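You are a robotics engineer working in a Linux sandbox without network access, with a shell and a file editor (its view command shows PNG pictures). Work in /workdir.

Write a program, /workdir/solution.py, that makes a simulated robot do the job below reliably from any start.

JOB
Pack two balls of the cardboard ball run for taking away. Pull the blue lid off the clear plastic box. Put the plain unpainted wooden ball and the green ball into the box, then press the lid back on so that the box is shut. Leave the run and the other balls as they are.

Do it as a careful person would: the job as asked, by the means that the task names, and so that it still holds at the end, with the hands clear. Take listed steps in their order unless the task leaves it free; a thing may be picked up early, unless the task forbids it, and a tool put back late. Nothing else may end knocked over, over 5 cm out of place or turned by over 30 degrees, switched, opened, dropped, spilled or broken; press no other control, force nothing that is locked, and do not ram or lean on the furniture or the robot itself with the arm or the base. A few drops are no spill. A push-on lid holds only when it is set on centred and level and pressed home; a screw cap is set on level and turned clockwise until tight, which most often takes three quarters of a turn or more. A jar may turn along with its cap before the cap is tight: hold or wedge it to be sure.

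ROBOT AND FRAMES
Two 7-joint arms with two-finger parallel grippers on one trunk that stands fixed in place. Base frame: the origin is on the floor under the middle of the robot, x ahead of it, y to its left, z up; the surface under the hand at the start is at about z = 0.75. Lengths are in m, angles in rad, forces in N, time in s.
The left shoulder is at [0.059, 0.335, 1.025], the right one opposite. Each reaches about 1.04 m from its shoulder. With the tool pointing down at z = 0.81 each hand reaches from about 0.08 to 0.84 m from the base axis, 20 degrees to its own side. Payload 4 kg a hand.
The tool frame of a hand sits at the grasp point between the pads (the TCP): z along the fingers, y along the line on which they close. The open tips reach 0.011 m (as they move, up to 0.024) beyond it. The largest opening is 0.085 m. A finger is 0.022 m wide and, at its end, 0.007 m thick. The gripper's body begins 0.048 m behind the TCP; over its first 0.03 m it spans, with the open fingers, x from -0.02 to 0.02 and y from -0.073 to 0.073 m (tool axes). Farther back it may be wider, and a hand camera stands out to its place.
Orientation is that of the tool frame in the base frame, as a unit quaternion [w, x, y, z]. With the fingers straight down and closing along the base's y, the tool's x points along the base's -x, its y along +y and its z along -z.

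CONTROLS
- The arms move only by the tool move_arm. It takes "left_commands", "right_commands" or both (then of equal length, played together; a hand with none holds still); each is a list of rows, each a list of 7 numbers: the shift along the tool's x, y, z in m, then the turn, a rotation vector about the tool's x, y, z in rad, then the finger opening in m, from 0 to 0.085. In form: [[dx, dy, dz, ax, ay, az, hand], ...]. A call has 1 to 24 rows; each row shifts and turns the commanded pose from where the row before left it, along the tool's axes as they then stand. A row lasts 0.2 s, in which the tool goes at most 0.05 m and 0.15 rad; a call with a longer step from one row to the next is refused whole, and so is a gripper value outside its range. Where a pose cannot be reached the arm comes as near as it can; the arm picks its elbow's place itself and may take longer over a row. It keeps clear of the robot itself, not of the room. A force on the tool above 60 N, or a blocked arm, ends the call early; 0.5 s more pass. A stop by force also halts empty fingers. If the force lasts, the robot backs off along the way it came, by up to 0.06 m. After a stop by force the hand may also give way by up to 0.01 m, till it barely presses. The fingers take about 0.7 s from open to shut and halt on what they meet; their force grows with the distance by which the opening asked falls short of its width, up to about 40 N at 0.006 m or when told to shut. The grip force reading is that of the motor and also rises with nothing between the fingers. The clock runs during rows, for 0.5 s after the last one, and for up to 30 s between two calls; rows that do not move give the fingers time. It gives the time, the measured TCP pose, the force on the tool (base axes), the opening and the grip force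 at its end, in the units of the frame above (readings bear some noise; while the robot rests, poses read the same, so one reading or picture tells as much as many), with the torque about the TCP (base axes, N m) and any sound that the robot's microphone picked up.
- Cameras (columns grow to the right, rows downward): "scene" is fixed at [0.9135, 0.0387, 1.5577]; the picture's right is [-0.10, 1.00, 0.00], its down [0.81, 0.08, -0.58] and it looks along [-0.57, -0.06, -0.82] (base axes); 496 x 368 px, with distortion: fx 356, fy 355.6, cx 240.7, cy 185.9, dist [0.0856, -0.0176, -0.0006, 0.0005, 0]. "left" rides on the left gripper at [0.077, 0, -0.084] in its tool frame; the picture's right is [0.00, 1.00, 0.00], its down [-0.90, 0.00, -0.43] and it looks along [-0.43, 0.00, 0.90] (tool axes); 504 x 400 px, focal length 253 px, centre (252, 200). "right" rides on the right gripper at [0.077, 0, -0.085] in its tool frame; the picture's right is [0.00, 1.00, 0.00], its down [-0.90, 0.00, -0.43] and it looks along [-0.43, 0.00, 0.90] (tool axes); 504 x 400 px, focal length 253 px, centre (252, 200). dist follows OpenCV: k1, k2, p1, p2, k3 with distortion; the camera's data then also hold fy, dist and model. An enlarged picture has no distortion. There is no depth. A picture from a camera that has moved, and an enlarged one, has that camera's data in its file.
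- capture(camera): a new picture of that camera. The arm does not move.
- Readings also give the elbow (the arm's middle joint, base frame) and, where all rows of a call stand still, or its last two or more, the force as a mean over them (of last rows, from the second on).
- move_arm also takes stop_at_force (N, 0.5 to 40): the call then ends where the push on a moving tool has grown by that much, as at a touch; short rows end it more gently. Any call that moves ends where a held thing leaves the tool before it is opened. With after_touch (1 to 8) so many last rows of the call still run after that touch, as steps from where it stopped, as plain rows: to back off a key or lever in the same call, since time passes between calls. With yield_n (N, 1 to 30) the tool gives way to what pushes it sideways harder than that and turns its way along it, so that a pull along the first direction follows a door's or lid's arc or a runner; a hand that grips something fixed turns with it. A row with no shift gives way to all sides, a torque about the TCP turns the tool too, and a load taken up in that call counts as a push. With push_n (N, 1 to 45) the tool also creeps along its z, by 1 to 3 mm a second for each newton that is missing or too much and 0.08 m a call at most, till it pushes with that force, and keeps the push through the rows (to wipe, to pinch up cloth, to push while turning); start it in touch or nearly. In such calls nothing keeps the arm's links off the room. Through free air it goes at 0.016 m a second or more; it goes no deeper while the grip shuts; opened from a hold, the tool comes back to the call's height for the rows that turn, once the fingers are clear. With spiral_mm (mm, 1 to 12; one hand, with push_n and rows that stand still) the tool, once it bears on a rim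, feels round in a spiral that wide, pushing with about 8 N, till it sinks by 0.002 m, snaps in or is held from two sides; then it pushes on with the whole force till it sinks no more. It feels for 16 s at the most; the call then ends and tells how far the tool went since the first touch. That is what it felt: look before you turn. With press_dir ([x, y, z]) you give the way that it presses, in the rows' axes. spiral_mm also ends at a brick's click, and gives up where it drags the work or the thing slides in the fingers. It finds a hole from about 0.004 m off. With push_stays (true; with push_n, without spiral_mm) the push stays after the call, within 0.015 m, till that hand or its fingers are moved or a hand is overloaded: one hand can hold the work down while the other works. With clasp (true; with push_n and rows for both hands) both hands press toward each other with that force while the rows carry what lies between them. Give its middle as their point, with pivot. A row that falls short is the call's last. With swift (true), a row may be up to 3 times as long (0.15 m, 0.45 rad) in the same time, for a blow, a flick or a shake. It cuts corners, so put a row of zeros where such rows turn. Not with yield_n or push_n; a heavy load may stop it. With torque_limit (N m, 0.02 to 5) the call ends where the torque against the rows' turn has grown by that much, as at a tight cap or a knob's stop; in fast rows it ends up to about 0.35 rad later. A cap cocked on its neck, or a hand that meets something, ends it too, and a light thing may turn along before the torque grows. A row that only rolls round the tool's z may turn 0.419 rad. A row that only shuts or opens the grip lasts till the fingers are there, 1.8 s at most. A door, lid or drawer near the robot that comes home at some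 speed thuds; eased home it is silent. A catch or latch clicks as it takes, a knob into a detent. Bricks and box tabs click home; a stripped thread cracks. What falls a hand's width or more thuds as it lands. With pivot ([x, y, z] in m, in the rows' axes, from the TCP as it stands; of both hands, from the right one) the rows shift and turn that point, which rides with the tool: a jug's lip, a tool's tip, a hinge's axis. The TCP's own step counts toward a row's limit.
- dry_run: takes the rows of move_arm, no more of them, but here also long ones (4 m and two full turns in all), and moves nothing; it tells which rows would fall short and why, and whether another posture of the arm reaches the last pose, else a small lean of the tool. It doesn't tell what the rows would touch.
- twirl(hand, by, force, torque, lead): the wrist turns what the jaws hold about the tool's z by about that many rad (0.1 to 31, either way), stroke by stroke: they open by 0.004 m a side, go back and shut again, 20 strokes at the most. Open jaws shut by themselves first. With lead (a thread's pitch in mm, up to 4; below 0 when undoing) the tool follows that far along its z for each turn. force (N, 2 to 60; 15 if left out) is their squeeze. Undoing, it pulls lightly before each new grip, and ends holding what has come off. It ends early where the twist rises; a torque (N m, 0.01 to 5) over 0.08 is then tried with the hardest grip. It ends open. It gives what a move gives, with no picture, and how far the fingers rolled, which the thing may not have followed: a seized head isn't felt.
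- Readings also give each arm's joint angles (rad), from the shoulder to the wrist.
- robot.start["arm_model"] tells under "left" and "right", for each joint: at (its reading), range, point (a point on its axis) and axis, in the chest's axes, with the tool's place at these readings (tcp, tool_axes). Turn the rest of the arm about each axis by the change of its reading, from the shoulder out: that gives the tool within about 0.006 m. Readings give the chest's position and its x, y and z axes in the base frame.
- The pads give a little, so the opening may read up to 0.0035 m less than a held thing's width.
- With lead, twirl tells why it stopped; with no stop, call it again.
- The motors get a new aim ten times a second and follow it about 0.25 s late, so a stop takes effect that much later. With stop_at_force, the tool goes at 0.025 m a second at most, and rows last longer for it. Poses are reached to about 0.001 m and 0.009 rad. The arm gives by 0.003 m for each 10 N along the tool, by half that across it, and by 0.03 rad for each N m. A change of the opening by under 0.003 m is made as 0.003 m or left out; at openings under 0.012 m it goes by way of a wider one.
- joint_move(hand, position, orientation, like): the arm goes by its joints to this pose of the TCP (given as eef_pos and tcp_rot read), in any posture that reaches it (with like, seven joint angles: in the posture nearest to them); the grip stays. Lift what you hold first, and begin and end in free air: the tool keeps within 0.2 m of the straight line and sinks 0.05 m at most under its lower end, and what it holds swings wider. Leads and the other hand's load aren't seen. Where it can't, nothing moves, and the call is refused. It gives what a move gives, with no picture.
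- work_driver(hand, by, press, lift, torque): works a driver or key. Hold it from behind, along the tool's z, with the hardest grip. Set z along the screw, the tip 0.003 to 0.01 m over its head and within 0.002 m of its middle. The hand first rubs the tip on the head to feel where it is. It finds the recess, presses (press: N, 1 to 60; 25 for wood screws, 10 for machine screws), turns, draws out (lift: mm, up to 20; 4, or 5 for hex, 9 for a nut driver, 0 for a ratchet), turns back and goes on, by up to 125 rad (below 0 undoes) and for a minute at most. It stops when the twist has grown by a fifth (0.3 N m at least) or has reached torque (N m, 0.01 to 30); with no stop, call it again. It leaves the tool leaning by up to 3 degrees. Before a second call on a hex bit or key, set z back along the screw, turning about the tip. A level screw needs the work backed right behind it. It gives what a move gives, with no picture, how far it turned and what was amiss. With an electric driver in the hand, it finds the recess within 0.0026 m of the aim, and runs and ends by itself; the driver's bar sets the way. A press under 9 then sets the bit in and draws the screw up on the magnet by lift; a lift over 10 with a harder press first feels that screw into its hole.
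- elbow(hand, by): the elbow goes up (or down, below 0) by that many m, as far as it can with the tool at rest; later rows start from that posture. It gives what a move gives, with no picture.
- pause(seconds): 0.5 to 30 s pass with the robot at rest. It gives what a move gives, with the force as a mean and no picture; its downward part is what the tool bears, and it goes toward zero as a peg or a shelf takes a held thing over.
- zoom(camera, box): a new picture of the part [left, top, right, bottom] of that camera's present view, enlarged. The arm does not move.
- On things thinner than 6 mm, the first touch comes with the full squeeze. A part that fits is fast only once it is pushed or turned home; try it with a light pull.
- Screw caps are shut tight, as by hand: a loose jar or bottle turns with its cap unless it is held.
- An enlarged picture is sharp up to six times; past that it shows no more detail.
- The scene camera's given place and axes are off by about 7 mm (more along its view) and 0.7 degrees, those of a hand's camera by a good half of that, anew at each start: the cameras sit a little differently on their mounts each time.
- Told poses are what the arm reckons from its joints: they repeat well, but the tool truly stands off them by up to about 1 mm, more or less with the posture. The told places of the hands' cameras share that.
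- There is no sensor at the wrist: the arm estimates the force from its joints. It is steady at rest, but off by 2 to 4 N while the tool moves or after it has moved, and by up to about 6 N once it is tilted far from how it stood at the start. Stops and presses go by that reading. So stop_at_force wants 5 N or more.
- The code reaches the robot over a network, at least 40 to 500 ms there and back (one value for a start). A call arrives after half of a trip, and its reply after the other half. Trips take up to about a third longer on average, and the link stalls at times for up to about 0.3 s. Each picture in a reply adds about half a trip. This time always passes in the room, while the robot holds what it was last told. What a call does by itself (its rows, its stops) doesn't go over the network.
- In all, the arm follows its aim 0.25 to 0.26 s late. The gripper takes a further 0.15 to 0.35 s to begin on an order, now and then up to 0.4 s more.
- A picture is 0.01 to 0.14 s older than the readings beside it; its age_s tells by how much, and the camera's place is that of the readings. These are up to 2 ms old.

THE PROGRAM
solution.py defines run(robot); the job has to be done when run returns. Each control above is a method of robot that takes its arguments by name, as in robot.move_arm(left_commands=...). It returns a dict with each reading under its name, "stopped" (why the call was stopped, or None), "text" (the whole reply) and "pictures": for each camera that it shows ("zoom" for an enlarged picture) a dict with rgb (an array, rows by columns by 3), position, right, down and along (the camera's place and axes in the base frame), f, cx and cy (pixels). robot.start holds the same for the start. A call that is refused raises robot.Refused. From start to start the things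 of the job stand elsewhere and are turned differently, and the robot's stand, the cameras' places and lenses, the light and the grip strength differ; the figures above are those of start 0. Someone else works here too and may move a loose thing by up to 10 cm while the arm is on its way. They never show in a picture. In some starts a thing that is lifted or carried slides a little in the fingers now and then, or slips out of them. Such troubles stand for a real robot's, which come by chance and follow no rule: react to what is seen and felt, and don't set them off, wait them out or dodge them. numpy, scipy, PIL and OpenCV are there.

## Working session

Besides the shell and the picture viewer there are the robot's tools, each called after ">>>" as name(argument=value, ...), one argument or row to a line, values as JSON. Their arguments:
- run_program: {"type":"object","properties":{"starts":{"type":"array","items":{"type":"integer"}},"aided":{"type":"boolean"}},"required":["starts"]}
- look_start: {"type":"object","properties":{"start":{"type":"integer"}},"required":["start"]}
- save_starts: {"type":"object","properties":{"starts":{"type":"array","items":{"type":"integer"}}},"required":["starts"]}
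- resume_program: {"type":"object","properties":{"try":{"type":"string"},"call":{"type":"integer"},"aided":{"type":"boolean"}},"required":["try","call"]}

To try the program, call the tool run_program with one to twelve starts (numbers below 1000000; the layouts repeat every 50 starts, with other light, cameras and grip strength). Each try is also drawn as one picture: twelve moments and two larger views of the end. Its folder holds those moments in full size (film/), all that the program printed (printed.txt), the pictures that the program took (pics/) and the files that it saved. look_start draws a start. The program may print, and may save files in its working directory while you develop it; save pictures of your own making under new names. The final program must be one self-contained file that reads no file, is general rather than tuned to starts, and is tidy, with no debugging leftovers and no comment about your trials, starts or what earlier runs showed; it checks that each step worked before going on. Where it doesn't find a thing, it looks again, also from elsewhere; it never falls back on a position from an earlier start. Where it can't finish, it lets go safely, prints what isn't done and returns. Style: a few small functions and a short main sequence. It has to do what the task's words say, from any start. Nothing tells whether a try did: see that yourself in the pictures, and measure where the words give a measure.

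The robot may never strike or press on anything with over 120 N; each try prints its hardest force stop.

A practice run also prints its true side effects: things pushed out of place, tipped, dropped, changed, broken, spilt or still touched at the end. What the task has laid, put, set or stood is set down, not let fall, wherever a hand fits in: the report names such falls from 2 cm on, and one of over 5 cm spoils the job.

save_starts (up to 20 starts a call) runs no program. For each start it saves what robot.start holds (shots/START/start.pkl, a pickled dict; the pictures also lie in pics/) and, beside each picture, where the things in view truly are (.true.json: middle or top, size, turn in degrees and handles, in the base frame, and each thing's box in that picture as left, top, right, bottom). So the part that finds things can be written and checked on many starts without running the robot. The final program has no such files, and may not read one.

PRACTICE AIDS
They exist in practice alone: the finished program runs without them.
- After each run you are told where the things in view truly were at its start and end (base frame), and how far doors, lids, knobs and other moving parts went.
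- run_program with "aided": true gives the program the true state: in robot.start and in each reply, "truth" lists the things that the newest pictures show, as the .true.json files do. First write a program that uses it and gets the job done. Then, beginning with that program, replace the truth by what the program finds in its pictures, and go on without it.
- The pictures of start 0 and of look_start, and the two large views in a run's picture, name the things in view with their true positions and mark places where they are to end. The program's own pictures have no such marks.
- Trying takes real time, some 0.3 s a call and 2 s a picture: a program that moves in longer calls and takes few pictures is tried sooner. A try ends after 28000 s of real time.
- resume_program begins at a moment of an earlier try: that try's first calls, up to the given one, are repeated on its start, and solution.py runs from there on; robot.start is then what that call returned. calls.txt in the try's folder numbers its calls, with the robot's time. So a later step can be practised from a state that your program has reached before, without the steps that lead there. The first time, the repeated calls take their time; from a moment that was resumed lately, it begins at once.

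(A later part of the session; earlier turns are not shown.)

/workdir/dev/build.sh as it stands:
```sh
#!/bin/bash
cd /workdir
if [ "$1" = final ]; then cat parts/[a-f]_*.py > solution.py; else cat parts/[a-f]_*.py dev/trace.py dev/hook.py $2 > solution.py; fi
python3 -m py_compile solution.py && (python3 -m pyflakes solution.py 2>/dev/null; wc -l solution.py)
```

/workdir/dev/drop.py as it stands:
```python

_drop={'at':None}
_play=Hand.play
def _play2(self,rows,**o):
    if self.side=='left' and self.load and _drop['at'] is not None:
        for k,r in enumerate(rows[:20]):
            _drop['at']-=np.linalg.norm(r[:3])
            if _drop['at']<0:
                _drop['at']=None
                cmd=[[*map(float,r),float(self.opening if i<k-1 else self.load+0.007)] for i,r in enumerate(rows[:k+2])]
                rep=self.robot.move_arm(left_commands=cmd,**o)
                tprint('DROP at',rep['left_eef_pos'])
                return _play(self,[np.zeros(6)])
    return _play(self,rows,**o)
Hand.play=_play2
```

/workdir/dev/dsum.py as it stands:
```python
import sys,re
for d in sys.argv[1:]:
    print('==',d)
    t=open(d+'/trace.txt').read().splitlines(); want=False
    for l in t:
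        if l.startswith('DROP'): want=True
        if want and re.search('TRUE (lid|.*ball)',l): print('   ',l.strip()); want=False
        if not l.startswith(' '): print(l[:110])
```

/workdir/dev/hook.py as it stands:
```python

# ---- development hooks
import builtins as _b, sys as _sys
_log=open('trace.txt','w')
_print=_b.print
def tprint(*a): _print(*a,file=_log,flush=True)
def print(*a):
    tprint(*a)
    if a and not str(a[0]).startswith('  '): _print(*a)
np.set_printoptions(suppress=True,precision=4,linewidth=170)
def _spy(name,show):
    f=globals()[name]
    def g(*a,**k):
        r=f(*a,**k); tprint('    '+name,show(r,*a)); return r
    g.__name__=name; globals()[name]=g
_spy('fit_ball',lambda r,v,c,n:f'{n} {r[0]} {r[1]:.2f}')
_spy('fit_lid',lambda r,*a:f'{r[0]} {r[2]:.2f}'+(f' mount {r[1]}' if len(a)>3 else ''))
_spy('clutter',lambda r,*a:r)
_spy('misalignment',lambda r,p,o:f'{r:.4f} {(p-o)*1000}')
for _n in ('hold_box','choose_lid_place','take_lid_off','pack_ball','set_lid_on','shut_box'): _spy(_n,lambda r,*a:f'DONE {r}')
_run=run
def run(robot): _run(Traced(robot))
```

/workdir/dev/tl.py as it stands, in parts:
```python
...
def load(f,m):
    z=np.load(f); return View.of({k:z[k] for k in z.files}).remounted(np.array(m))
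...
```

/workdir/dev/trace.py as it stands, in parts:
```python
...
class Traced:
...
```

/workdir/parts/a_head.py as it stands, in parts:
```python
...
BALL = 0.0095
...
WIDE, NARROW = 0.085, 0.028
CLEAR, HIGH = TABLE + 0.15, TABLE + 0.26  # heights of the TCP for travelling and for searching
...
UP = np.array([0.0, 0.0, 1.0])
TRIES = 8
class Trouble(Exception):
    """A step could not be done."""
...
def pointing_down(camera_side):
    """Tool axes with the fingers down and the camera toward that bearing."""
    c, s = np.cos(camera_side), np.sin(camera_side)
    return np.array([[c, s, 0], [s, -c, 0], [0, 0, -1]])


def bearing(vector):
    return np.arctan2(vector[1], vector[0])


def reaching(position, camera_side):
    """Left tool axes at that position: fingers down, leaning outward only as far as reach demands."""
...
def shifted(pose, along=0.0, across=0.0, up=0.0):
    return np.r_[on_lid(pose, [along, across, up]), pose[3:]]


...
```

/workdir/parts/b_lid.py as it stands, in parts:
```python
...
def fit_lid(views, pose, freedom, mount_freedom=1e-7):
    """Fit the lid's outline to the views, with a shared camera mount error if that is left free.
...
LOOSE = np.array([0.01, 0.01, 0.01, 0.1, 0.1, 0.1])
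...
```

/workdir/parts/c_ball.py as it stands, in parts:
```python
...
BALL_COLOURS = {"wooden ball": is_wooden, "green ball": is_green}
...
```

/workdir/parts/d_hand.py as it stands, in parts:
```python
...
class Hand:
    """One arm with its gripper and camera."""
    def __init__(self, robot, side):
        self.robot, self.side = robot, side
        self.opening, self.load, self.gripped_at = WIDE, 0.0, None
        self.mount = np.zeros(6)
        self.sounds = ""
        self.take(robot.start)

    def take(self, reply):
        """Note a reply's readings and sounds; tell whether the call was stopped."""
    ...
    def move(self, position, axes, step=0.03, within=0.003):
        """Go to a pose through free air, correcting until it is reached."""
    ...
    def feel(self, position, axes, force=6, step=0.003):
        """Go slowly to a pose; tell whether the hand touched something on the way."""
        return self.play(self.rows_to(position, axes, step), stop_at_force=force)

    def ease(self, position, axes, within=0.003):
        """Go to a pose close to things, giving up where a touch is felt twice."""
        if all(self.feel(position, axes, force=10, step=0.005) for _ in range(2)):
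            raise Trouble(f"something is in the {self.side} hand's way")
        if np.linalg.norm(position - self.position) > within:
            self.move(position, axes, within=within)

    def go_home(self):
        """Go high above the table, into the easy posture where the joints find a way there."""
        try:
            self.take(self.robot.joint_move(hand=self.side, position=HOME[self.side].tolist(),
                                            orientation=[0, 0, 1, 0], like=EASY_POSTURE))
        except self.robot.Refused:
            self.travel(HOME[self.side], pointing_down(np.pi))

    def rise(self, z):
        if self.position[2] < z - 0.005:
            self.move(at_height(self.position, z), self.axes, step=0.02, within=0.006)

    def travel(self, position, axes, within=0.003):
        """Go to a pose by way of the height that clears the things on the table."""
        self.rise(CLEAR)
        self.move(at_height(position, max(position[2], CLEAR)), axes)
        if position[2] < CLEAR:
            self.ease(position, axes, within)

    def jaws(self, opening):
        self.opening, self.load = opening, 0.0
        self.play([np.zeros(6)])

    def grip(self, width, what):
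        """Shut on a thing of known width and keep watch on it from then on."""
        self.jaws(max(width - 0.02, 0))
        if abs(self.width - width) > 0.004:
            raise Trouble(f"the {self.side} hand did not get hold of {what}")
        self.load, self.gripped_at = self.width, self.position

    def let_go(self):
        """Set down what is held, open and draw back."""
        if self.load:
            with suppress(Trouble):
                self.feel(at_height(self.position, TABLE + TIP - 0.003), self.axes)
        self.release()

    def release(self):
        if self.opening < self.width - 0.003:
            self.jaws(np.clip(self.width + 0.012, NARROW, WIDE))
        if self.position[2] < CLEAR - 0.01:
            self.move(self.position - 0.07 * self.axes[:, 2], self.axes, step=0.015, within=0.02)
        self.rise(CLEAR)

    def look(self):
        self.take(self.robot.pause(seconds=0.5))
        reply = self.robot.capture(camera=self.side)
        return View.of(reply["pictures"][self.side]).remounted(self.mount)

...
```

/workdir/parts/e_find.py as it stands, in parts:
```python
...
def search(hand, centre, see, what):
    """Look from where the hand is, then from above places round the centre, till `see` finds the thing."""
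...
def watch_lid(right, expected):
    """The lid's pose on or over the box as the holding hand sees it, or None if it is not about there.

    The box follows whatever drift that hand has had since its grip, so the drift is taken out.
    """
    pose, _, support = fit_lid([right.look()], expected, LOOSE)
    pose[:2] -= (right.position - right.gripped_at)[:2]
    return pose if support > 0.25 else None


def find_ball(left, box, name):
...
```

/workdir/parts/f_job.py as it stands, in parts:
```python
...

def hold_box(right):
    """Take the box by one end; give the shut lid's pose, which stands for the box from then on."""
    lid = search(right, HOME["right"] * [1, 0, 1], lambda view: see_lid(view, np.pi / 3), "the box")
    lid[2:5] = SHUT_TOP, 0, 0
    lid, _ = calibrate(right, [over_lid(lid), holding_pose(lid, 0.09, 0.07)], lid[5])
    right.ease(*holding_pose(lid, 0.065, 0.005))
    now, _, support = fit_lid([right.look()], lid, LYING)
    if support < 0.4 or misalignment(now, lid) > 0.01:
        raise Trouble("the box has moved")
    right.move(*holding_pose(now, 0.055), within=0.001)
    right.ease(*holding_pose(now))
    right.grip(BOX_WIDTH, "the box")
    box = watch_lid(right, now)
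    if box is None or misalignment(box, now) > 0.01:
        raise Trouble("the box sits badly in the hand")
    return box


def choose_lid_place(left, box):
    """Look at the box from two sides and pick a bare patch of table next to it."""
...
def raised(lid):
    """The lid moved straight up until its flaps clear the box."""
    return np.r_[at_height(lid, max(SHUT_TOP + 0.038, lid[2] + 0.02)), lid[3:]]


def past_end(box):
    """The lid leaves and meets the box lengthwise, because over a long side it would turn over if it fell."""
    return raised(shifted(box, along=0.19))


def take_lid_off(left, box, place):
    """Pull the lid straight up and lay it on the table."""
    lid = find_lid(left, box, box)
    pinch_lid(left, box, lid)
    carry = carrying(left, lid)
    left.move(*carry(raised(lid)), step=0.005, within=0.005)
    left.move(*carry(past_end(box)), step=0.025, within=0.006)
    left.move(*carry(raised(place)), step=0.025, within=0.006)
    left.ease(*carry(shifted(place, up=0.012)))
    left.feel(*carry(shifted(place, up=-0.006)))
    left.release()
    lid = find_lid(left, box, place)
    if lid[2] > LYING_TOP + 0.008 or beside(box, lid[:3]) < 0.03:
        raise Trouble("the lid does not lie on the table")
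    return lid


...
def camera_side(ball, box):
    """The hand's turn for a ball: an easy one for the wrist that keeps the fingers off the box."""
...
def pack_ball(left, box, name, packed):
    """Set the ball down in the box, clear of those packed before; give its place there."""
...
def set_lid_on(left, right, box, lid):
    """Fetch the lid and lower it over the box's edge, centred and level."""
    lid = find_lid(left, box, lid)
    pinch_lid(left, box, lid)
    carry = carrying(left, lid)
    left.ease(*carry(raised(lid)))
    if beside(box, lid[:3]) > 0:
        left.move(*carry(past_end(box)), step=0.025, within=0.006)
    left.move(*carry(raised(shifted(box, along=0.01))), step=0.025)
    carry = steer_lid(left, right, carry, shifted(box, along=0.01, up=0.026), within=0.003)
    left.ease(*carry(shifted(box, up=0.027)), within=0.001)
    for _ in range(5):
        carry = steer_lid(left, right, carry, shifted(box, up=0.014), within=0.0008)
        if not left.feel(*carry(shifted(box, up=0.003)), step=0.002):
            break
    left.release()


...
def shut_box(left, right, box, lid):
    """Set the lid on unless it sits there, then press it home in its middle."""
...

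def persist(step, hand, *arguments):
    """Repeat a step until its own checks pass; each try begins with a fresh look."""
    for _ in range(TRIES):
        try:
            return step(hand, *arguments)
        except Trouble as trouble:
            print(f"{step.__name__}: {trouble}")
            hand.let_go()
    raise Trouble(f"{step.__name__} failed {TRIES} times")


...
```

View /workdir/runs/033_start2/film.png

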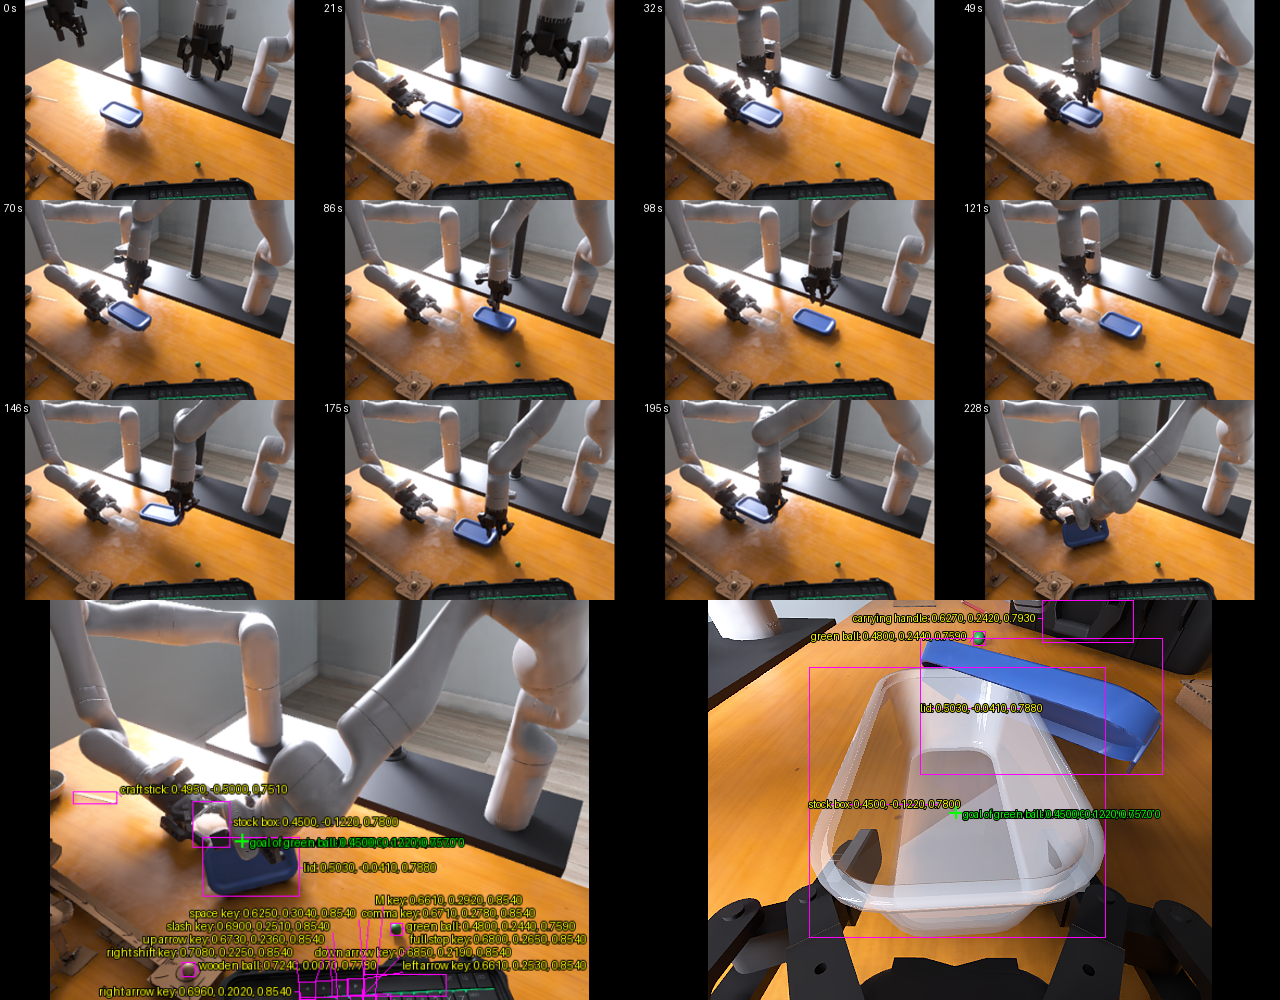

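```bash
cd /workdir; awk '/CYCLE on/{f=1} f' runs/033_start2/trace.txt | cut -c1-210 | sed -n '18,140p'
```

```text
      TRUE lid [0.39, 0.044, 0.768] -91.0 0
  #74 PIC right right
    fit_lid [ 0.4423 -0.1031  0.8192  0.0901  0.0305  1.5905] 0.29
    misalignment 0.0080 [-7.5861 -2.6519  1.5744 93.9585 29.6321 23.0202]
  #75 t=121.4 l [0.4757, -0.0811, 0.9468] F=[0, -1, 2] w=0.0000   
  #77 PIC left left
    fit_lid [0.3893 0.0443 0.7793 0.0159 0.0549 1.5576] 0.38
    fit_lid [0.3894 0.0443 0.7787 0.0153 0.0485 1.5583] 0.37
  #78 t=124.9 l [0.6294, -0.0007, 1.0096] F=[0, -1, 1] w=0.0853   
  #80 PIC left left
  #81 t=128.0 l [0.4796, 0.0494, 1.0093] F=[1, 0, 2] w=0.0853   
  #83 PIC left left
    fit_lid [ 0.3896  0.0429  0.7775 -0.0171  0.0161  1.5628] 0.68
    fit_lid [ 0.3896  0.0429  0.7775 -0.0168  0.016   1.5628] 0.68
    fit_lid [ 0.3898  0.0424  0.7774 -0.      0.      1.5632] 0.68
  #84 t=131.0 l [0.4147, 0.0627, 0.9081] F=[1, -2, 1] w=0.0853   
  #86 PIC left left
    fit_lid [0.3901 0.0431 0.7769 0.0163 0.0036 1.5621] 0.99
    fit_lid [0.3901 0.0431 0.7769 0.0162 0.0035 1.5621] 0.99
    fit_lid [0.3899 0.043  0.7767 0.     0.     1.5625] 0.99
  #87 t=133.7 l [0.3899, 0.1213, 0.8998] F=[0, -1, 0] w=0.0284   
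  #88 t=138.1 l [0.3905, 0.1215, 0.8085] F=[0, -1, 1] w=0.0284 {'stop_at_force': 10}  
  #89 t=139.7 l [0.39, 0.1212, 0.7957] F=[0, 0, 6] w=0.0284 {'stop_at_force': 6}  
  #90 t=141.1 l [0.3908, 0.1213, 0.7967] F=[0, -1, 9] w=0.0120   
  #91 t=144.9 l [0.3908, 0.1222, 0.8727] F=[0, -1, 1] w=0.0120 {'stop_at_force': 10}  
  #92 t=145.8 l [0.3902, 0.1217, 0.8747] F=[1, 1, 1] w=0.0120   
  #93 t=147.2 l [0.4514, 0.1674, 0.8752] F=[0, 0, 0] w=0.0116   
  #94 t=148.6 l [0.4531, 0.1178, 0.8768] F=[1, 27, 8] w=0.0228   
DROP at [0.4531, 0.1178, 0.8768]
  #95 t=149.8 l [0.4533, 0.1215, 0.8777] F=[1, 33, 10] w=0.0120   
  #96 t=151.2 l [0.4328, 0.1108, 0.8854] F=[2, 1, 1] w=0.0120  row 4 (left hand): the arm was blocked; the commanded pose is now the measured  ['stops so far: 1']
shut_box: the left hand did not get to [ 0.45  -0.012  0.876]
  #97 t=156.7 l [0.433, 0.1097, 0.8156] F=[2, 0, 2] w=0.0120 {'stop_at_force': 6}  ['stops so far: 1']
  #98 t=157.9 l [0.4329, 0.1097, 0.8039] F=[1, 0, 2] w=0.0000 {'stop_at_force': 6} row 4 (left hand): the held thing left the tool; the commanded pose is now the  ['stops so far: 1']
  #99 t=159.5 l [0.4368, 0.098, 0.8731] F=[1, 0, 2] w=0.0000   ['stops so far: 1']
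  #100 t=160.5 l [0.4362, 0.0975, 0.8998] F=[2, -1, 1] w=0.0000   ['stops so far: 1']
      TRUE stock box [0.45, -0.122, 0.78] -86.0 0
      TRUE lid [0.434, 0.047, 0.768] -87.0 0
  #102 PIC right right
    fit_lid [ 0.475  -0.1471  0.7903  0.429  -0.4016  1.7029] 0.17
  #103 t=163.2 l [0.3663, 0.0996, 0.9069] F=[0, 0, 2] w=0.0000   ['stops so far: 1']
  #105 PIC left left
    fit_lid [0.4344 0.0462 0.777  0.0018 0.0003 1.6234] 0.81
    fit_lid [0.4344 0.0462 0.7769 0.0016 0.0007 1.6232] 0.81
    fit_lid [0.4344 0.0462 0.7769 0.     0.     1.6233] 0.81
  #106 t=166.0 l [0.4582, 0.067, 0.907] F=[0, -1, 2] w=0.0000   ['stops so far: 1']
  #108 PIC left left
    fit_lid [0.4345 0.0465 0.7768 0.0136 0.0101 1.6208] 1.00
    fit_lid [0.4345 0.0465 0.7768 0.0135 0.01   1.6208] 1.00
    fit_lid [0.4344 0.0461 0.7767 0.     0.     1.6221] 1.00
  #109 t=168.7 l [0.4301, 0.125, 0.8995] F=[1, -1, 0] w=0.0281   ['stops so far: 1']
  #110 t=173.1 l [0.4307, 0.1246, 0.8089] F=[0, 0, 1] w=0.0281 {'stop_at_force': 10}  ['stops so far: 1']
  #111 t=175.1 l [0.4303, 0.1249, 0.796] F=[1, -1, 3] w=0.0281 {'stop_at_force': 6} row 6 (left hand): the force on the tool changed by as much as was asked; the c ['stops so far: 1']
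  #112 t=176.5 l [0.4304, 0.1247, 0.7967] F=[1, 0, 4] w=0.0120   ['stops so far: 1']
  #113 t=180.3 l [0.4302, 0.1252, 0.8747] F=[1, 0, 0] w=0.0120 {'stop_at_force': 10}  ['stops so far: 1']
  #114 t=181.3 l [0.4506, 0.1683, 0.8751] F=[0, -2, 1] w=0.0120   ['stops so far: 1']
  #115 t=183.7 l [0.4501, -0.0123, 0.8753] F=[1, 0, 1] w=0.0120   ['stops so far: 1']
  #116 t=185.5 l [0.4505, -0.0112, 0.8626] F=[0, -1, 1] w=0.0120 {'stop_at_force': 6}  ['stops so far: 1']
      TRUE lid [0.45, -0.089, 0.835] -90.0 0
  #118 PIC right right
    fit_lid [ 0.4504 -0.0899  0.8429 -0.0052 -0.0063  1.5624] 0.43
    misalignment 0.0187 [-2.2457 18.7426 -0.6986 -1.346  -7.1341 -5.0902]
  #119 t=189.5 l [0.4516, -0.0309, 0.8627] F=[1, 0, 2] w=0.0120 {'stop_at_force': 6}  ['stops so far: 1']
      TRUE lid [0.452, -0.109, 0.835] -90.0 0
  #121 PIC right right
    fit_lid [ 0.4521 -0.1077  0.8434 -0.0033  0.0075  1.5729] 0.42
    misalignment 0.0009 [-0.5252  0.8752 -0.1879  0.5294  6.7003  5.4104]
  #122 t=192.1 l [0.4533, -0.0417, 0.8643] F=[0, -1, 0] w=0.0120 {'stop_at_force': 10}  ['stops so far: 1']
  #123 t=194.1 l [0.4526, -0.0415, 0.8515] F=[1, -1, 1] w=0.0120 {'stop_at_force': 6}  ['stops so far: 1']
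      TRUE lid [0.452, -0.12, 0.826] -90.0 2
  #125 PIC right right
    fit_lid [ 0.4522 -0.1195  0.8343 -0.0041  0.034   1.5632] 0.64
    misalignment 0.0028 [-0.3814 -0.7367  2.7386 -0.2467 33.1384 -4.3205]
  #126 t=196.3 l [0.4525, -0.041, 0.8512] F=[1, -1, 2] w=0.0120 {'stop_at_force': 6}  ['stops so far: 1']
      TRUE lid [0.453, -0.118, 0.826] -90.0 2
  #128 PIC right right
    fit_lid [ 0.4532 -0.1179  0.834  -0.0032  0.0375  1.5738] 0.63
    misalignment 0.0031 [ 0.5965  0.7182  2.4489  0.6457 36.7191  6.3194]
  #129 t=198.5 l [0.4526, -0.0429, 0.8511] F=[1, -2, 2] w=0.0120 {'stop_at_force': 6}  ['stops so far: 1']
      TRUE lid [0.453, -0.12, 0.826] -90.0 2
  #131 PIC right right
    fit_lid [ 0.4526 -0.119   0.8336 -0.0025  0.0411  1.5682] 0.61
    misalignment 0.0034 [-0.0369 -0.3266  2.0113  1.2946 40.2617  0.7454]
  #132 t=200.7 l [0.4526, -0.0439, 0.851] F=[1, -1, 2] w=0.0120 {'stop_at_force': 6}  ['stops so far: 1']
  #134 PIC right right
    fit_lid [ 0.4527 -0.1183  0.8337 -0.0048  0.0411  1.567 ] 0.57
    misalignment 0.0034 [ 0.042   0.1925  2.1256 -0.9532 40.235  -0.4278]
  #135 t=202.9 l [0.4524, -0.0446, 0.8517] F=[2, -2, 2] w=0.0120 {'stop_at_force': 6}  ['stops so far: 1']
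  #137 PIC right right
    fit_lid [ 0.4523 -0.118   0.8337 -0.0039  0.0416  1.5681] 0.59
    misalignment 0.0035 [-0.1942  0.6333  2.0764 -0.1058 40.7217  0.6696]
  #138 t=205.4 l [0.4528, -0.0448, 0.8438] F=[1, 0, 0] w=0.0000 {'stop_at_force': 6} row 4 (left hand): the held thing left the tool; the commanded pose is now the  ['stops so far: 1']
shut_box: the left hand lost what it held
  #139 t=207.1 l [0.4532, -0.0565, 0.9127] F=[0, -2, 0] w=0.0000   ['stops so far: 1']
      TRUE lid [0.506, -0.034, 0.788] -29.0 40
  #141 PIC right right
    fit_lid [ 0.4401 -0.1243  0.8237  0.0631 -0.0252  1.6427] 0.14
  #142 t=210.2 l [0.3657, 0.0989, 0.9075] F=[1, -1, 2] w=0.0000   ['stops so far: 1']
  #144 PIC left left
    fit_lid [ 0.5092 -0.0306  0.7933  0.6946  0.0026  2.6203] 0.59
  #145 t=214.1 l [0.5013, -0.0045, 0.9225] F=[0, 0, 1] w=0.0000   ['stops so far: 1']
  #147 PIC left left
    fit_lid [ 0.5081 -0.03    0.7935  0.6961  0.007   2.6226] 1.00
  #148 t=219.3 l [0.493, -0.0349, 0.9002] F=[2, 1, 1] w=0.0281   ['stops so far: 1']
  #149 t=222.1 l [0.4921, -0.0359, 0.8463] F=[2, 0, 3] w=0.0281 {'stop_at_force': 10}  ['stops so far: 1']
  #150 t=223.1 l [0.4916, -0.0347, 0.8452] F=[2, 0, 0] w=0.0281   ['stops so far: 1']
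  #151 t=224.7 l [0.4886, -0.0431, 0.8349] F=[-1, 2, 4] w=0.0281 {'stop_at_force': 6}  ['stops so far: 1']
  #152 t=226.3 l [0.4897, -0.043, 0.837] F=[2, 2, 7] w=0.0000   ['stops so far: 1']
shut_box: the left hand did not get hold of the lid's rim
  #153 t=227.5 l [0.4996, -0.0239, 0.861] F=[1, 1, 1] w=0.0000  row 3 (left hand): the held thing left the tool; the commanded pose is now the  ['stops so far: 1']
```

```bash
cd /workdir; python3 - <<'EOF'
p='/workdir/parts/e_find.py'; s=open(p).read()
s=s.replace('''    """The lid's pose on or over the box as the holding hand sees it, or None if it is not about there.

    The box follows whatever drift that hand has had since its grip, so the drift is taken out.
    """
    pose, _, support = fit_lid([right.look()], expected, LOOSE)
    pose[:2] -= (right.position - right.gripped_at)[:2]
''','''    """The lid's pose on or over the box as the holding hand sees it, or None if it is not about there."""
    pose, _, support = fit_lid([right.look()], expected, LOOSE)
''')
open(p,'w').write(s)

p='/workdir/parts/d_hand.py'; s=open(p).read()
s=s.replace("self.load, self.gripped_at = self.width, self.position","self.load = self.width")
s=s.replace("self.opening, self.load, self.gripped_at = WIDE, 0.0, None","self.opening, self.load = WIDE, 0.0")
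s=s.replace("if self.opening < self.width - 0.003:","if self.opening < max(self.width, NARROW) - 0.003:")
s=s.replace('''    def look(self):
        self.take(self.robot.pause(seconds=0.5))
''','''    def settle(self):
        self.take(self.robot.pause(seconds=0.5))

    def look(self):
        self.settle()
''')
open(p,'w').write(s)

p='/workdir/parts/f_job.py'; s=open(p).read()
s=s.replace('''def hold_box(right):
    """Take the box by one end; give the shut lid's pose, which stands for the box from then on."""
''','''def following(right, box):
    """A function for the box's present pose: it stays on the table but follows the hand that holds it."""
    arm, turn = (box[:3] - right.position) @ right.axes, box[5] - bearing(right.axes[:, 1])

    def present():
        right.settle()
        return np.r_[(right.position + right.axes @ arm)[:2], box[2:5], turn + bearing(right.axes[:, 1])]

    return present


def hold_box(right):
    """Take the box by one end. The pose of its lid when shut stands for the box from then on."""
''')
s=s.replace('''        raise Trouble("the box sits badly in the hand")
    return box
''','''        raise Trouble("the box sits badly in the hand")
    return following(right, box)
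''')
s=s.replace('''    left.move(*carry(past_end(box)), step=0.025, within=0.006)
    left.move(*carry(raised(place))''','''    left.ease(*carry(past_end(box)), within=0.006)
    left.move(*carry(raised(place))''')
s=s.replace("    left.move(*carry(raised(shifted(box, along=0.01))), step=0.025)\n","    left.ease(*carry(raised(shifted(box, along=0.01))))\n")
old=s[s.index('def persist('):]
new='''def persist(hand, step):
    """Repeat a step until its own checks pass; each try begins with an empty hand and a fresh look."""
    for attempt in range(TRIES):
        try:
            if attempt:
                hand.let_go()
            return step()
        except Trouble as trouble:
            print(f"Try {attempt + 1}: {trouble}.")
    raise Trouble(f"a step failed {TRIES} times")


def run(robot):
    left, right = Hand(robot, "left"), Hand(robot, "right")
    undone = ["pull the lid off", *(f"put the {name} in" for name in BALL_COLOURS), "press the lid on"]
    try:
        left.go_home()
        right.go_home()
        box = persist(right, lambda: hold_box(right))
        place = persist(left, lambda: choose_lid_place(left, box()))
        lid = persist(left, lambda: take_lid_off(left, box(), place))
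        undone.pop(0)
        packed = []
        for name in BALL_COLOURS:
            packed.append(persist(left, lambda: pack_ball(left, box(), name, packed)))
            undone.pop(0)
        persist(left, lambda: shut_box(left, right, box(), lid))
        print("Both balls are in the box and it is shut.")
    except (Trouble, robot.Refused) as trouble:
        print(f"Stopped: {trouble}. Not done: {', '.join(undone)}.")
    for withdraw in (left.let_go, right.release, lambda: left.rise(HIGH)):
        with suppress(Trouble, robot.Refused):
            withdraw()
'''
s=s.replace(old,new)
open(p,'w').write(s)
EOF
python3 - <<'EOF'
import numpy as np
from scipy.spatial.transform import Rotation
c,s=np.cos(1.57),np.sin(1.57)
A=np.array([[c,s,0],[s,-c,0],[0,0,-1]])@Rotation.from_rotvec([0,np.radians(70),0]).as_matrix()
print(A.round(2))
EOF
```

```text
[[ 0.    1.    0.  ]
 [ 0.34 -0.    0.94]
 [ 0.94  0.   -0.34]]
```

```bash
cd /workdir; sed -i 's/self.load+0.007/self.load+0.016/' dev/drop.py; cat dev/drop.py > dev/e17.py; cat >> dev/e17.py <<'EOF'
def run(robot):
    robot=Traced(robot)
    rng=np.random.default_rng(int(abs(robot.start['left_eef_pos'][0]*1e4+robot.start['right_eef_pos'][1]*1e7)))
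    left, right = Hand(robot, "left"), Hand(robot, "right")
    left.go_home(); right.go_home()
    box = persist(right, lambda: hold_box(right))
    place = persist(left, lambda: choose_lid_place(left, box()))
    lid = persist(left, lambda: take_lid_off(left, box(), place))
    globals()['print']=tprint
    try:
        name='wooden ball'
        home=find_ball(left,box(),name)
        for k in range(7):
            _drop['at']=rng.uniform(0.02,0.40); tprint('CYCLE',_drop['at'])
            ball=persist(left, lambda: pack_ball(left, box(), name, []))
            _print('cycle',k,'ok'); _drop['at']=None
            b=box()
            axes=pointing_down(b[5]+np.pi/2)
            left.opening=0.030; left.travel(ball+0.05*UP,axes,within=0.001); left.feel(ball+0.012*UP,axes); left.grip(2*BALL,'x'); left.rise(CLEAR)
            side=camera_side(home,b); axes=reaching(home+0.03*UP,side); hover=home-0.095*axes[:,2]
            left.move(hover,reaching(hover,side)); left.ease(home-0.025*axes[:,2],axes,within=0.001); left.feel(home-0.011*axes[:,2],axes); left.jaws(0.034); left.move(hover,reaching(hover,side))
    except Trouble as t:
        _print('FAILED',t)
EOF
dev/build.sh dev dev/e17.py
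```

```text
859 solution.py
```

>>> run_program(
  starts=[25,26,27],
  aided=true,
)

```text
start 25: the program ran to its end; ended at 447 s after 297 calls; force stops 0; side effects: stock box is still touched; picture: runs/034_start25/film.png
truly, at the start (base frame, m): stock box middle [0.45, -0.1, 0.78], turned -90.0 degrees; wooden ball middle [0.724, 0.007, 0.778], turned -90.0 degrees; green ball middle [0.603, 0.019, 0.759], turned -10.0 degrees; lid middle [0.45, -0.1, 0.809], turned -90.0 degrees; space key middle [0.625, 0.304, 0.854], slid to -0.0 (shut 0.0, open 0.002); left arrow key middle [0.661, 0.253, 0.854], slid to -0.0 (shut 0.0, open 0.002); up arrow key middle [0.673, 0.236, 0.854], slid to -0.0 (shut 0.0, open 0.002); down arrow key middle [0.685, 0.219, 0.854], slid to -0.0 (shut 0.0, open 0.002); alt key middle [0.589, 0.356, 0.854], slid to -0.0 (shut 0.0, open 0.002); right arrow key middle [0.696, 0.202, 0.854], slid to -0.0 (shut 0.0, open 0.002); M key middle [0.661, 0.292, 0.854], slid to -0.0 (shut 0.0, open 0.002); N key middle [0.652, 0.306, 0.854], slid to -0.0 (shut 0.0, open 0.002); fn key middle [0.577, 0.373, 0.854], slid to -0.0 (shut 0.0, open 0.002); comma key middle [0.671, 0.278, 0.854], slid to -0.0 (shut 0.0, open 0.002); B key middle [0.642, 0.319, 0.854], slid to -0.0 (shut 0.0, open 0.002); full stop key middle [0.68, 0.265, 0.854], slid to -0.0 (shut 0.0, open 0.002)
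truly, at the end (base frame, m): stock box middle [0.45, -0.099, 0.781], turned -90.0 degrees; wooden ball middle [0.425, -0.058, 0.764], turned 145.0 degrees; green ball middle [0.594, 0.024, 0.759], turned 22.0 degrees; lid middle [0.325, -0.06, 0.768], turned -90.0 degrees; craft stick middle [0.495, -0.5, 0.751], turned -78.0 degrees; carrying handle middle [0.627, 0.242, 0.793], turned to 0.0 degrees (shut 0.0, open 90.0); cardboard ball run middle [0.807, -0.22, 0.855], turned -90.0 degrees; right arrow key middle [0.696, 0.202, 0.854], slid to -0.0 (shut 0.0, open 0.002); down arrow key middle [0.685, 0.219, 0.854], slid to -0.0 (shut 0.0, open 0.002); up arrow key middle [0.673, 0.236, 0.854], slid to -0.0 (shut 0.0, open 0.002); left arrow key middle [0.661, 0.253, 0.854], slid to -0.0 (shut 0.0, open 0.002); right shift key middle [0.708, 0.225, 0.854], slid to -0.0 (shut 0.0, open 0.002); slash key middle [0.69, 0.251, 0.854], slid to -0.0 (shut 0.0, open 0.002); full stop key middle [0.68, 0.265, 0.854], slid to -0.0 (shut 0.0, open 0.002); space key middle [0.625, 0.304, 0.854], slid to -0.0 (shut 0.0, open 0.002); comma key middle [0.671, 0.278, 0.854], slid to -0.0 (shut 0.0, open 0.002)
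truly, parts that move: space key slides from 0 (shut) to 2 (open) mm: -0 at the start, -0 to -0 on the way, -0 at the end; left arrow key slides from 0 (shut) to 2 (open) mm: -0 at the start, -0 to -0 on the way, -0 at the end; up arrow key slides from 0 (shut) to 2 (open) mm: -0 at the start, -0 to -0 on the way, -0 at the end; down arrow key slides from 0 (shut) to 2 (open) mm: -0 at the start, -0 to -0 on the way, -0 at the end; alt key slides from 0 (shut) to 2 (open) mm: -0 at the start, -0 to -0 on the way, -0 at the end; right arrow key slides from 0 (shut) to 2 (open) mm: -0 at the start, -0 to -0 on the way, -0 at the end; M key slides from 0 (shut) to 2 (open) mm: -0 at the start, -0 to -0 on the way, -0 at the end; N key slides from 0 (shut) to 2 (open) mm: -0 at the start, -0 to -0 on the way, -0 at the end
cycle 0 ok
cycle 1 ok
cycle 2 ok
cycle 3 ok
cycle 4 ok
FAILED something is in the left hand's way

start 26: the program ran to its end; ended at 622 s after 385 calls; force stops 0; side effects: stock box is still touched; picture: runs/034_start26/film.png
truly, at the start (base frame, m): stock box middle [0.45, -0.15, 0.78], turned -90.0 degrees; wooden ball middle [0.724, -0.043, 0.778], turned -90.0 degrees; green ball middle [0.545, -0.056, 0.759], turned 139.0 degrees; lid middle [0.45, -0.15, 0.809], turned -90.0 degrees; left arrow key middle [0.661, 0.203, 0.854], slid to -0.0 (shut 0.0, open 0.002); up arrow key middle [0.673, 0.186, 0.854], slid to -0.0 (shut 0.0, open 0.002); carrying handle middle [0.627, 0.192, 0.793], turned to 0.0 degrees (shut 0.0, open 90.0); down arrow key middle [0.684, 0.169, 0.854], slid to -0.0 (shut 0.0, open 0.002); alt key middle [0.589, 0.306, 0.854], slid to -0.0 (shut 0.0, open 0.002); right arrow key middle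 [0.696, 0.152, 0.854], slid to -0.0 (shut 0.0, open 0.002); fn key middle [0.577, 0.323, 0.854], slid to -0.0 (shut 0.0, open 0.002); comma key middle [0.671, 0.228, 0.854], slid to -0.0 (shut 0.0, open 0.002); full stop key middle [0.68, 0.215, 0.854], slid to -0.0 (shut 0.0, open 0.002); slash key middle [0.69, 0.201, 0.854], slid to -0.0 (shut 0.0, open 0.002); ctrl key middle [0.565, 0.34, 0.854], slid to -0.0 (shut 0.0, open 0.002); right shift key middle [0.708, 0.175, 0.854], slid to -0.0 (shut 0.0, open 0.002)
truly, at the end (base frame, m): stock box middle [0.451, -0.148, 0.781], turned -90.0 degrees; wooden ball middle [0.426, -0.1, 0.764], turned 178.0 degrees; green ball middle [0.545, -0.056, 0.759], turned 139.0 degrees; lid middle [0.327, -0.109, 0.768], turned -90.0 degrees; craft stick middle [0.495, -0.55, 0.751], turned -78.0 degrees; carrying handle middle [0.627, 0.192, 0.793], turned to 0.0 degrees (shut 0.0, open 90.0); cardboard ball run middle [0.807, -0.272, 0.855], turned -91.0 degrees
truly, parts that move: left arrow key slides from 0 (shut) to 2 (open) mm: -0 at the start, -0 to -0 on the way, -0 at the end; up arrow key slides from 0 (shut) to 2 (open) mm: -0 at the start, -0 to -0 on the way, -0 at the end; carrying handle turns from 0 (shut) to 90 (open) degrees: 0 at the start, 0 to 0 on the way, 0 at the end; down arrow key slides from 0 (shut) to 2 (open) mm: -0 at the start, -0 to -0 on the way, -0 at the end; alt key slides from 0 (shut) to 2 (open) mm: -0 at the start, -0 to -0 on the way, -0 at the end; right arrow key slides from 0 (shut) to 2 (open) mm: -0 at the start, -0 to -0 on the way, -0 at the end; fn key slides from 0 (shut) to 2 (open) mm: -0 at the start, -0 to -0 on the way, -0 at the end; comma key slides from 0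 (shut) to 2 (open) mm: -0 at the start, -0 to -0 on the way, -0 at the end
cycle 0 ok
cycle 1 ok
cycle 2 ok
cycle 3 ok
cycle 4 ok
cycle 5 ok
cycle 6 ok
FAILED something is in the left hand's way

start 27: the program ran to its end; ended at 244 s after 132 calls; force stops 0; side effects: stock box is still touched; ball is still touched; picture: runs/034_start27/film.png
truly, at the start (base frame, m): stock box middle [0.45, -0.15, 0.78], turned -90.0 degrees; wooden ball middle [0.724, -0.043, 0.778], turned -90.0 degrees; green ball middle [0.541, -0.058, 0.759], turned -31.0 degrees; down arrow key middle [0.684, 0.169, 0.854], slid to -0.0 (shut 0.0, open 0.002); right arrow key middle [0.696, 0.152, 0.854], slid to -0.0 (shut 0.0, open 0.002); up arrow key middle [0.673, 0.186, 0.854], slid to -0.0 (shut 0.0, open 0.002); left arrow key middle [0.661, 0.203, 0.854], slid to -0.0 (shut 0.0, open 0.002); right shift key middle [0.708, 0.175, 0.854], slid to -0.0 (shut 0.0, open 0.002); slash key middle [0.69, 0.201, 0.854], slid to -0.0 (shut 0.0, open 0.002); full stop key middle [0.68, 0.215, 0.854], slid to -0.0 (shut 0.0, open 0.002); space key middle [0.625, 0.254, 0.854], slid to -0.0 (shut 0.0, open 0.002); comma key middle [0.671, 0.228, 0.854], slid to -0.0 (shut 0.0, open 0.002); M key middle [0.661, 0.242, 0.854], slid to -0.0 (shut 0.0, open 0.002); N key middle [0.652, 0.256, 0.854], slid to -0.0 (shut 0.0, open 0.002); enter key middle [0.729, 0.185, 0.854], slid to -0.0 (shut 0.0, open 0.002); apostrophe key middle [0.713, 0.207, 0.854], slid to -0.0 (shut 0.0, open 0.002)
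truly, at the end (base frame, m): stock box middle [0.451, -0.149, 0.78], turned -90.0 degrees; wooden ball middle [0.436, -0.121, 0.763], turned -78.0 degrees; green ball middle [0.541, -0.058, 0.759], turned -31.0 degrees; lid middle [0.328, -0.109, 0.768], turned -90.0 degrees; craft stick middle [0.495, -0.55, 0.751], turned -78.0 degrees; carrying handle middle [0.627, 0.192, 0.793], turned to 0.0 degrees (shut 0.0, open 90.0); cardboard ball run middle [0.808, -0.271, 0.855], turned -91.0 degrees; right arrow key middle [0.696, 0.152, 0.854], slid to -0.0 (shut 0.0, open 0.002); down arrow key middle [0.684, 0.169, 0.854], slid to -0.0 (shut 0.0, open 0.002); up arrow key middle [0.673, 0.186, 0.854], slid to -0.0 (shut 0.0, open 0.002); left arrow key middle [0.661, 0.203, 0.854], slid to -0.0 (shut 0.0, open 0.002); right shift key middle [0.708, 0.175, 0.854], slid to -0.0 (shut 0.0, open 0.002); slash key middle [0.69, 0.201, 0.854], slid to -0.0 (shut 0.0, open 0.002); full stop key middle [0.68, 0.215, 0.854], slid to -0.0 (shut 0.0, open 0.002); space key middle [0.625, 0.254, 0.854], slid to -0.0 (shut 0.0, open 0.002); comma key middle [0.671, 0.228, 0.854], slid to -0.0 (shut 0.0, open 0.002)
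truly, parts that move: down arrow key slides from 0 (shut) to 2 (open) mm: -0 at the start, -0 to -0 on the way, -0 at the end; right arrow key slides from 0 (shut) to 2 (open) mm: -0 at the start, -0 to -0 on the way, -0 at the end; up arrow key slides from 0 (shut) to 2 (open) mm: -0 at the start, -0 to -0 on the way, -0 at the end; left arrow key slides from 0 (shut) to 2 (open) mm: -0 at the start, -0 to -0 on the way, -0 at the end; right shift key slides from 0 (shut) to 2 (open) mm: -0 at the start, -0 to -0 on the way, -0 at the end; slash key slides from 0 (shut) to 2 (open) mm: -0 at the start, -0 to -0 on the way, -0 at the end; full stop key slides from 0 (shut) to 2 (open) mm: -0 at the start, -0 to -0 on the way, -0 at the end; space key slides from 0 (shut) to 2 (open) mm: -0 at the start, -0 to -0 on the way, -0 at the end
cycle 0 ok
cycle 1 ok
FAILED the left hand did not get hold of x
```

```bash
cd /workdir; python3 dev/dsum.py runs/034_* | grep -v "lost what"
```

```text
== runs/034_start25
CYCLE 0.07419098786147453
DROP at [0.6677, 0.0004, 0.8688]
    TRUE wooden ball [0.624, 0.023, 0.759] -11.0 92
CYCLE 0.11299417259872772
DROP at [0.6476, -0.0066, 0.8711]
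    TRUE wooden ball [0.535, -0.026, 0.759] -142.0 45
CYCLE 0.18326858627908263
DROP at [0.5815, -0.027, 0.8724]
    TRUE wooden ball [0.598, -0.022, 0.759] -48.0 80
CYCLE 0.1654572921399669
DROP at [0.6038, -0.0195, 0.8723]
    TRUE wooden ball [0.62, -0.014, 0.759] -30.0 146
CYCLE 0.3154997935976358
DROP at [0.4493, -0.0719, 0.8714]
    TRUE wooden ball [0.425, -0.058, 0.764] 147.0 83
== runs/034_start26
CYCLE 0.13598670212306768
DROP at [0.6127, -0.065, 0.8708]
    TRUE wooden ball [0.635, -0.058, 0.759] -5.0 136
CYCLE 0.3838450914967959
DROP at [0.4519, -0.1226, 0.8285]
    TRUE wooden ball [0.452, -0.122, 0.764] 20.0 157
CYCLE 0.35890412758081436
DROP at [0.4522, -0.1212, 0.8523]
    TRUE wooden ball [0.453, -0.121, 0.764] 22.0 151
CYCLE 0.1319642458887783
DROP at [0.6145, -0.0641, 0.8712]
    TRUE wooden ball [0.637, -0.059, 0.759] -29.0 103
CYCLE 0.2719356652973167
DROP at [0.4978, -0.1038, 0.8727]
    TRUE wooden ball [0.523, -0.099, 0.759] -148.0 31
CYCLE 0.22530357338362925
DROP at [0.5208, -0.0956, 0.8727]
    TRUE wooden ball [0.529, -0.099, 0.759] 23.0 166
CYCLE 0.3253339157527093
DROP at [0.4524, -0.1211, 0.8734]
    TRUE wooden ball [0.426, -0.1, 0.764] 177.0 82
== runs/034_start27
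CYCLE 0.05292177839683382
DROP at [0.7077, -0.0345, 0.8676]
    TRUE wooden ball [0.714, -0.036, 0.78] -79.0 58
CYCLE 0.3436169133749718
DROP at [0.4507, -0.119, 0.872]
    TRUE wooden ball [0.436, -0.116, 0.764] -84.0 112
```

```bash
cd /workdir; ls shots | tr '\n' ' '; ls shots/3 shots/3/pics; cat > dev/t22.py <<'EOF'
import glob,re,json,os,numpy as np
for d in sorted(glob.glob('runs/0[2-9]*_start*')):
    if not os.path.exists(d+'/trace.txt'): continue
    n=int(d.split('start')[1])%50
    T={}
    for f in glob.glob(f'shots/{n}/pics/*.true.json'):
        j=json.load(open(f)); j=j if isinstance(j,list) else j.get('things',j)
        for t in j: T[t['name']]=np.array(t['centre'])
    t=open(d+'/trace.txt').read().splitlines()
    out=[]
    for name in('wooden ball','green ball'):
        P=[np.array(re.search(r'\[(.*)\]',l)[1].split(),float) for l in t if 'fit_ball '+name in l and float(l.split()[-1])>0.72]
        if name in T and len(P)>1: out.append((name[0],[int(np.linalg.norm((p-T[name])[:2])*1000) for p in P[:2]]))
    P=[np.array(re.search(r'\[(.*?)\]',l)[1].split(),float) for l in t if 'fit_lid' in l][:8]
    if 'lid' in T and P: out.append(('lid',int(max(np.linalg.norm((p[:2]-T['lid'][:2])) for p in P[2:])*1000)))
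    print(d[5:],out)
EOF
python3 dev/t22.py
```

```text
0 1 10 11 12 13 14 15 16 17 18 19 2 20 21 22 23 24 25 26 27 28 29 3 4 5 6 7 8 9 shots/3:
pics
start.pkl

shots/3/pics:
000_left.json
000_left.png
000_left.true.json
000_right.json
000_right.png
000_right.true.json
000_scene.json
000_scene.png
000_scene.true.json
020_start8 []
021_start11 [('w', [1, 0]), ('g', [2, 1])]
021_start13 [('w', [0, 0]), ('g', [10, 1]), ('lid', 3)]
021_start14 [('w', [1, 1]), ('g', [8, 1]), ('lid', 2)]
021_start17 [('w', [1, 0]), ('g', [14, 0]), ('lid', 2)]
021_start2 [('w', [1, 0]), ('g', [22, 1]), ('lid', 3)]
022_start13 []
023_start0 [('w', [0, 0]), ('g', [3, 0]), ('lid', 1)]
023_start1 [('w', [4, 1]), ('g', [1, 1]), ('lid', 2)]
023_start3 [('w', [3, 0]), ('g', [1, 0]), ('lid', 5)]
023_start4 [('w', [0, 0]), ('g', [3, 1]), ('lid', 4)]
023_start5 [('w', [0, 1]), ('g', [5, 1]), ('lid', 2)]
023_start6 [('w', [0, 1]), ('g', [7, 0]), ('lid', 5)]
024_start1 []
025_start1 []
026_start10 [('w', [1, 1]), ('g', [3, 1]), ('lid', 4)]
026_start12 [('w', [3, 1]), ('g', [2, 2])]
026_start15 [('lid', 7)]
026_start16 [('w', [3, 1]), ('g', [4, 1]), ('lid', 4)]
026_start18 [('w', [1, 0]), ('g', [5, 0]), ('lid', 2)]
026_start19 [('w', [0, 0]), ('g', [4, 1]), ('lid', 2)]
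026_start7 [('w', [1, 1]), ('g', [3, 0]), ('lid', 5)]
026_start9 [('w', [0, 0]), ('g', [1, 1]), ('lid', 2)]
027_start15 [('lid', 7)]
027_start20 [('w', [96, 34]), ('lid', 7)]
027_start21 [('w', [2, 0]), ('g', [5, 0]), ('lid', 2)]
027_start7 [('w', [2, 1]), ('g', [3, 0]), ('lid', 5)]
028_start0 [('w', [1, 0]), ('g', [3, 0]), ('lid', 1)]
028_start15 [('w', [2, 1]), ('g', [2, 1]), ('lid', 7)]
028_start18 [('w', [1, 1]), ('g', [6, 0]), ('lid', 2)]
028_start20 [('w', [19, 0]), ('g', [0, 1]), ('lid', 7)]
029_start18 [('lid', 1)]
030_start18 [('lid', 2)]
031_start18 []
032_start18 [('lid', 1)]
033_start2 [('lid', 4)]
033_start22 [('lid', 1)]
033_start23 [('lid', 1)]
033_start24 [('lid', 2)]
034_start25 [('w', [1, 2]), ('lid', 6)]
034_start26 [('w', [2, 0]), ('lid', 3)]
034_start27 [('w', [2, 3])]
```

```bash
cd /workdir; dev/build.sh dev
```

```text
821 solution.py
```

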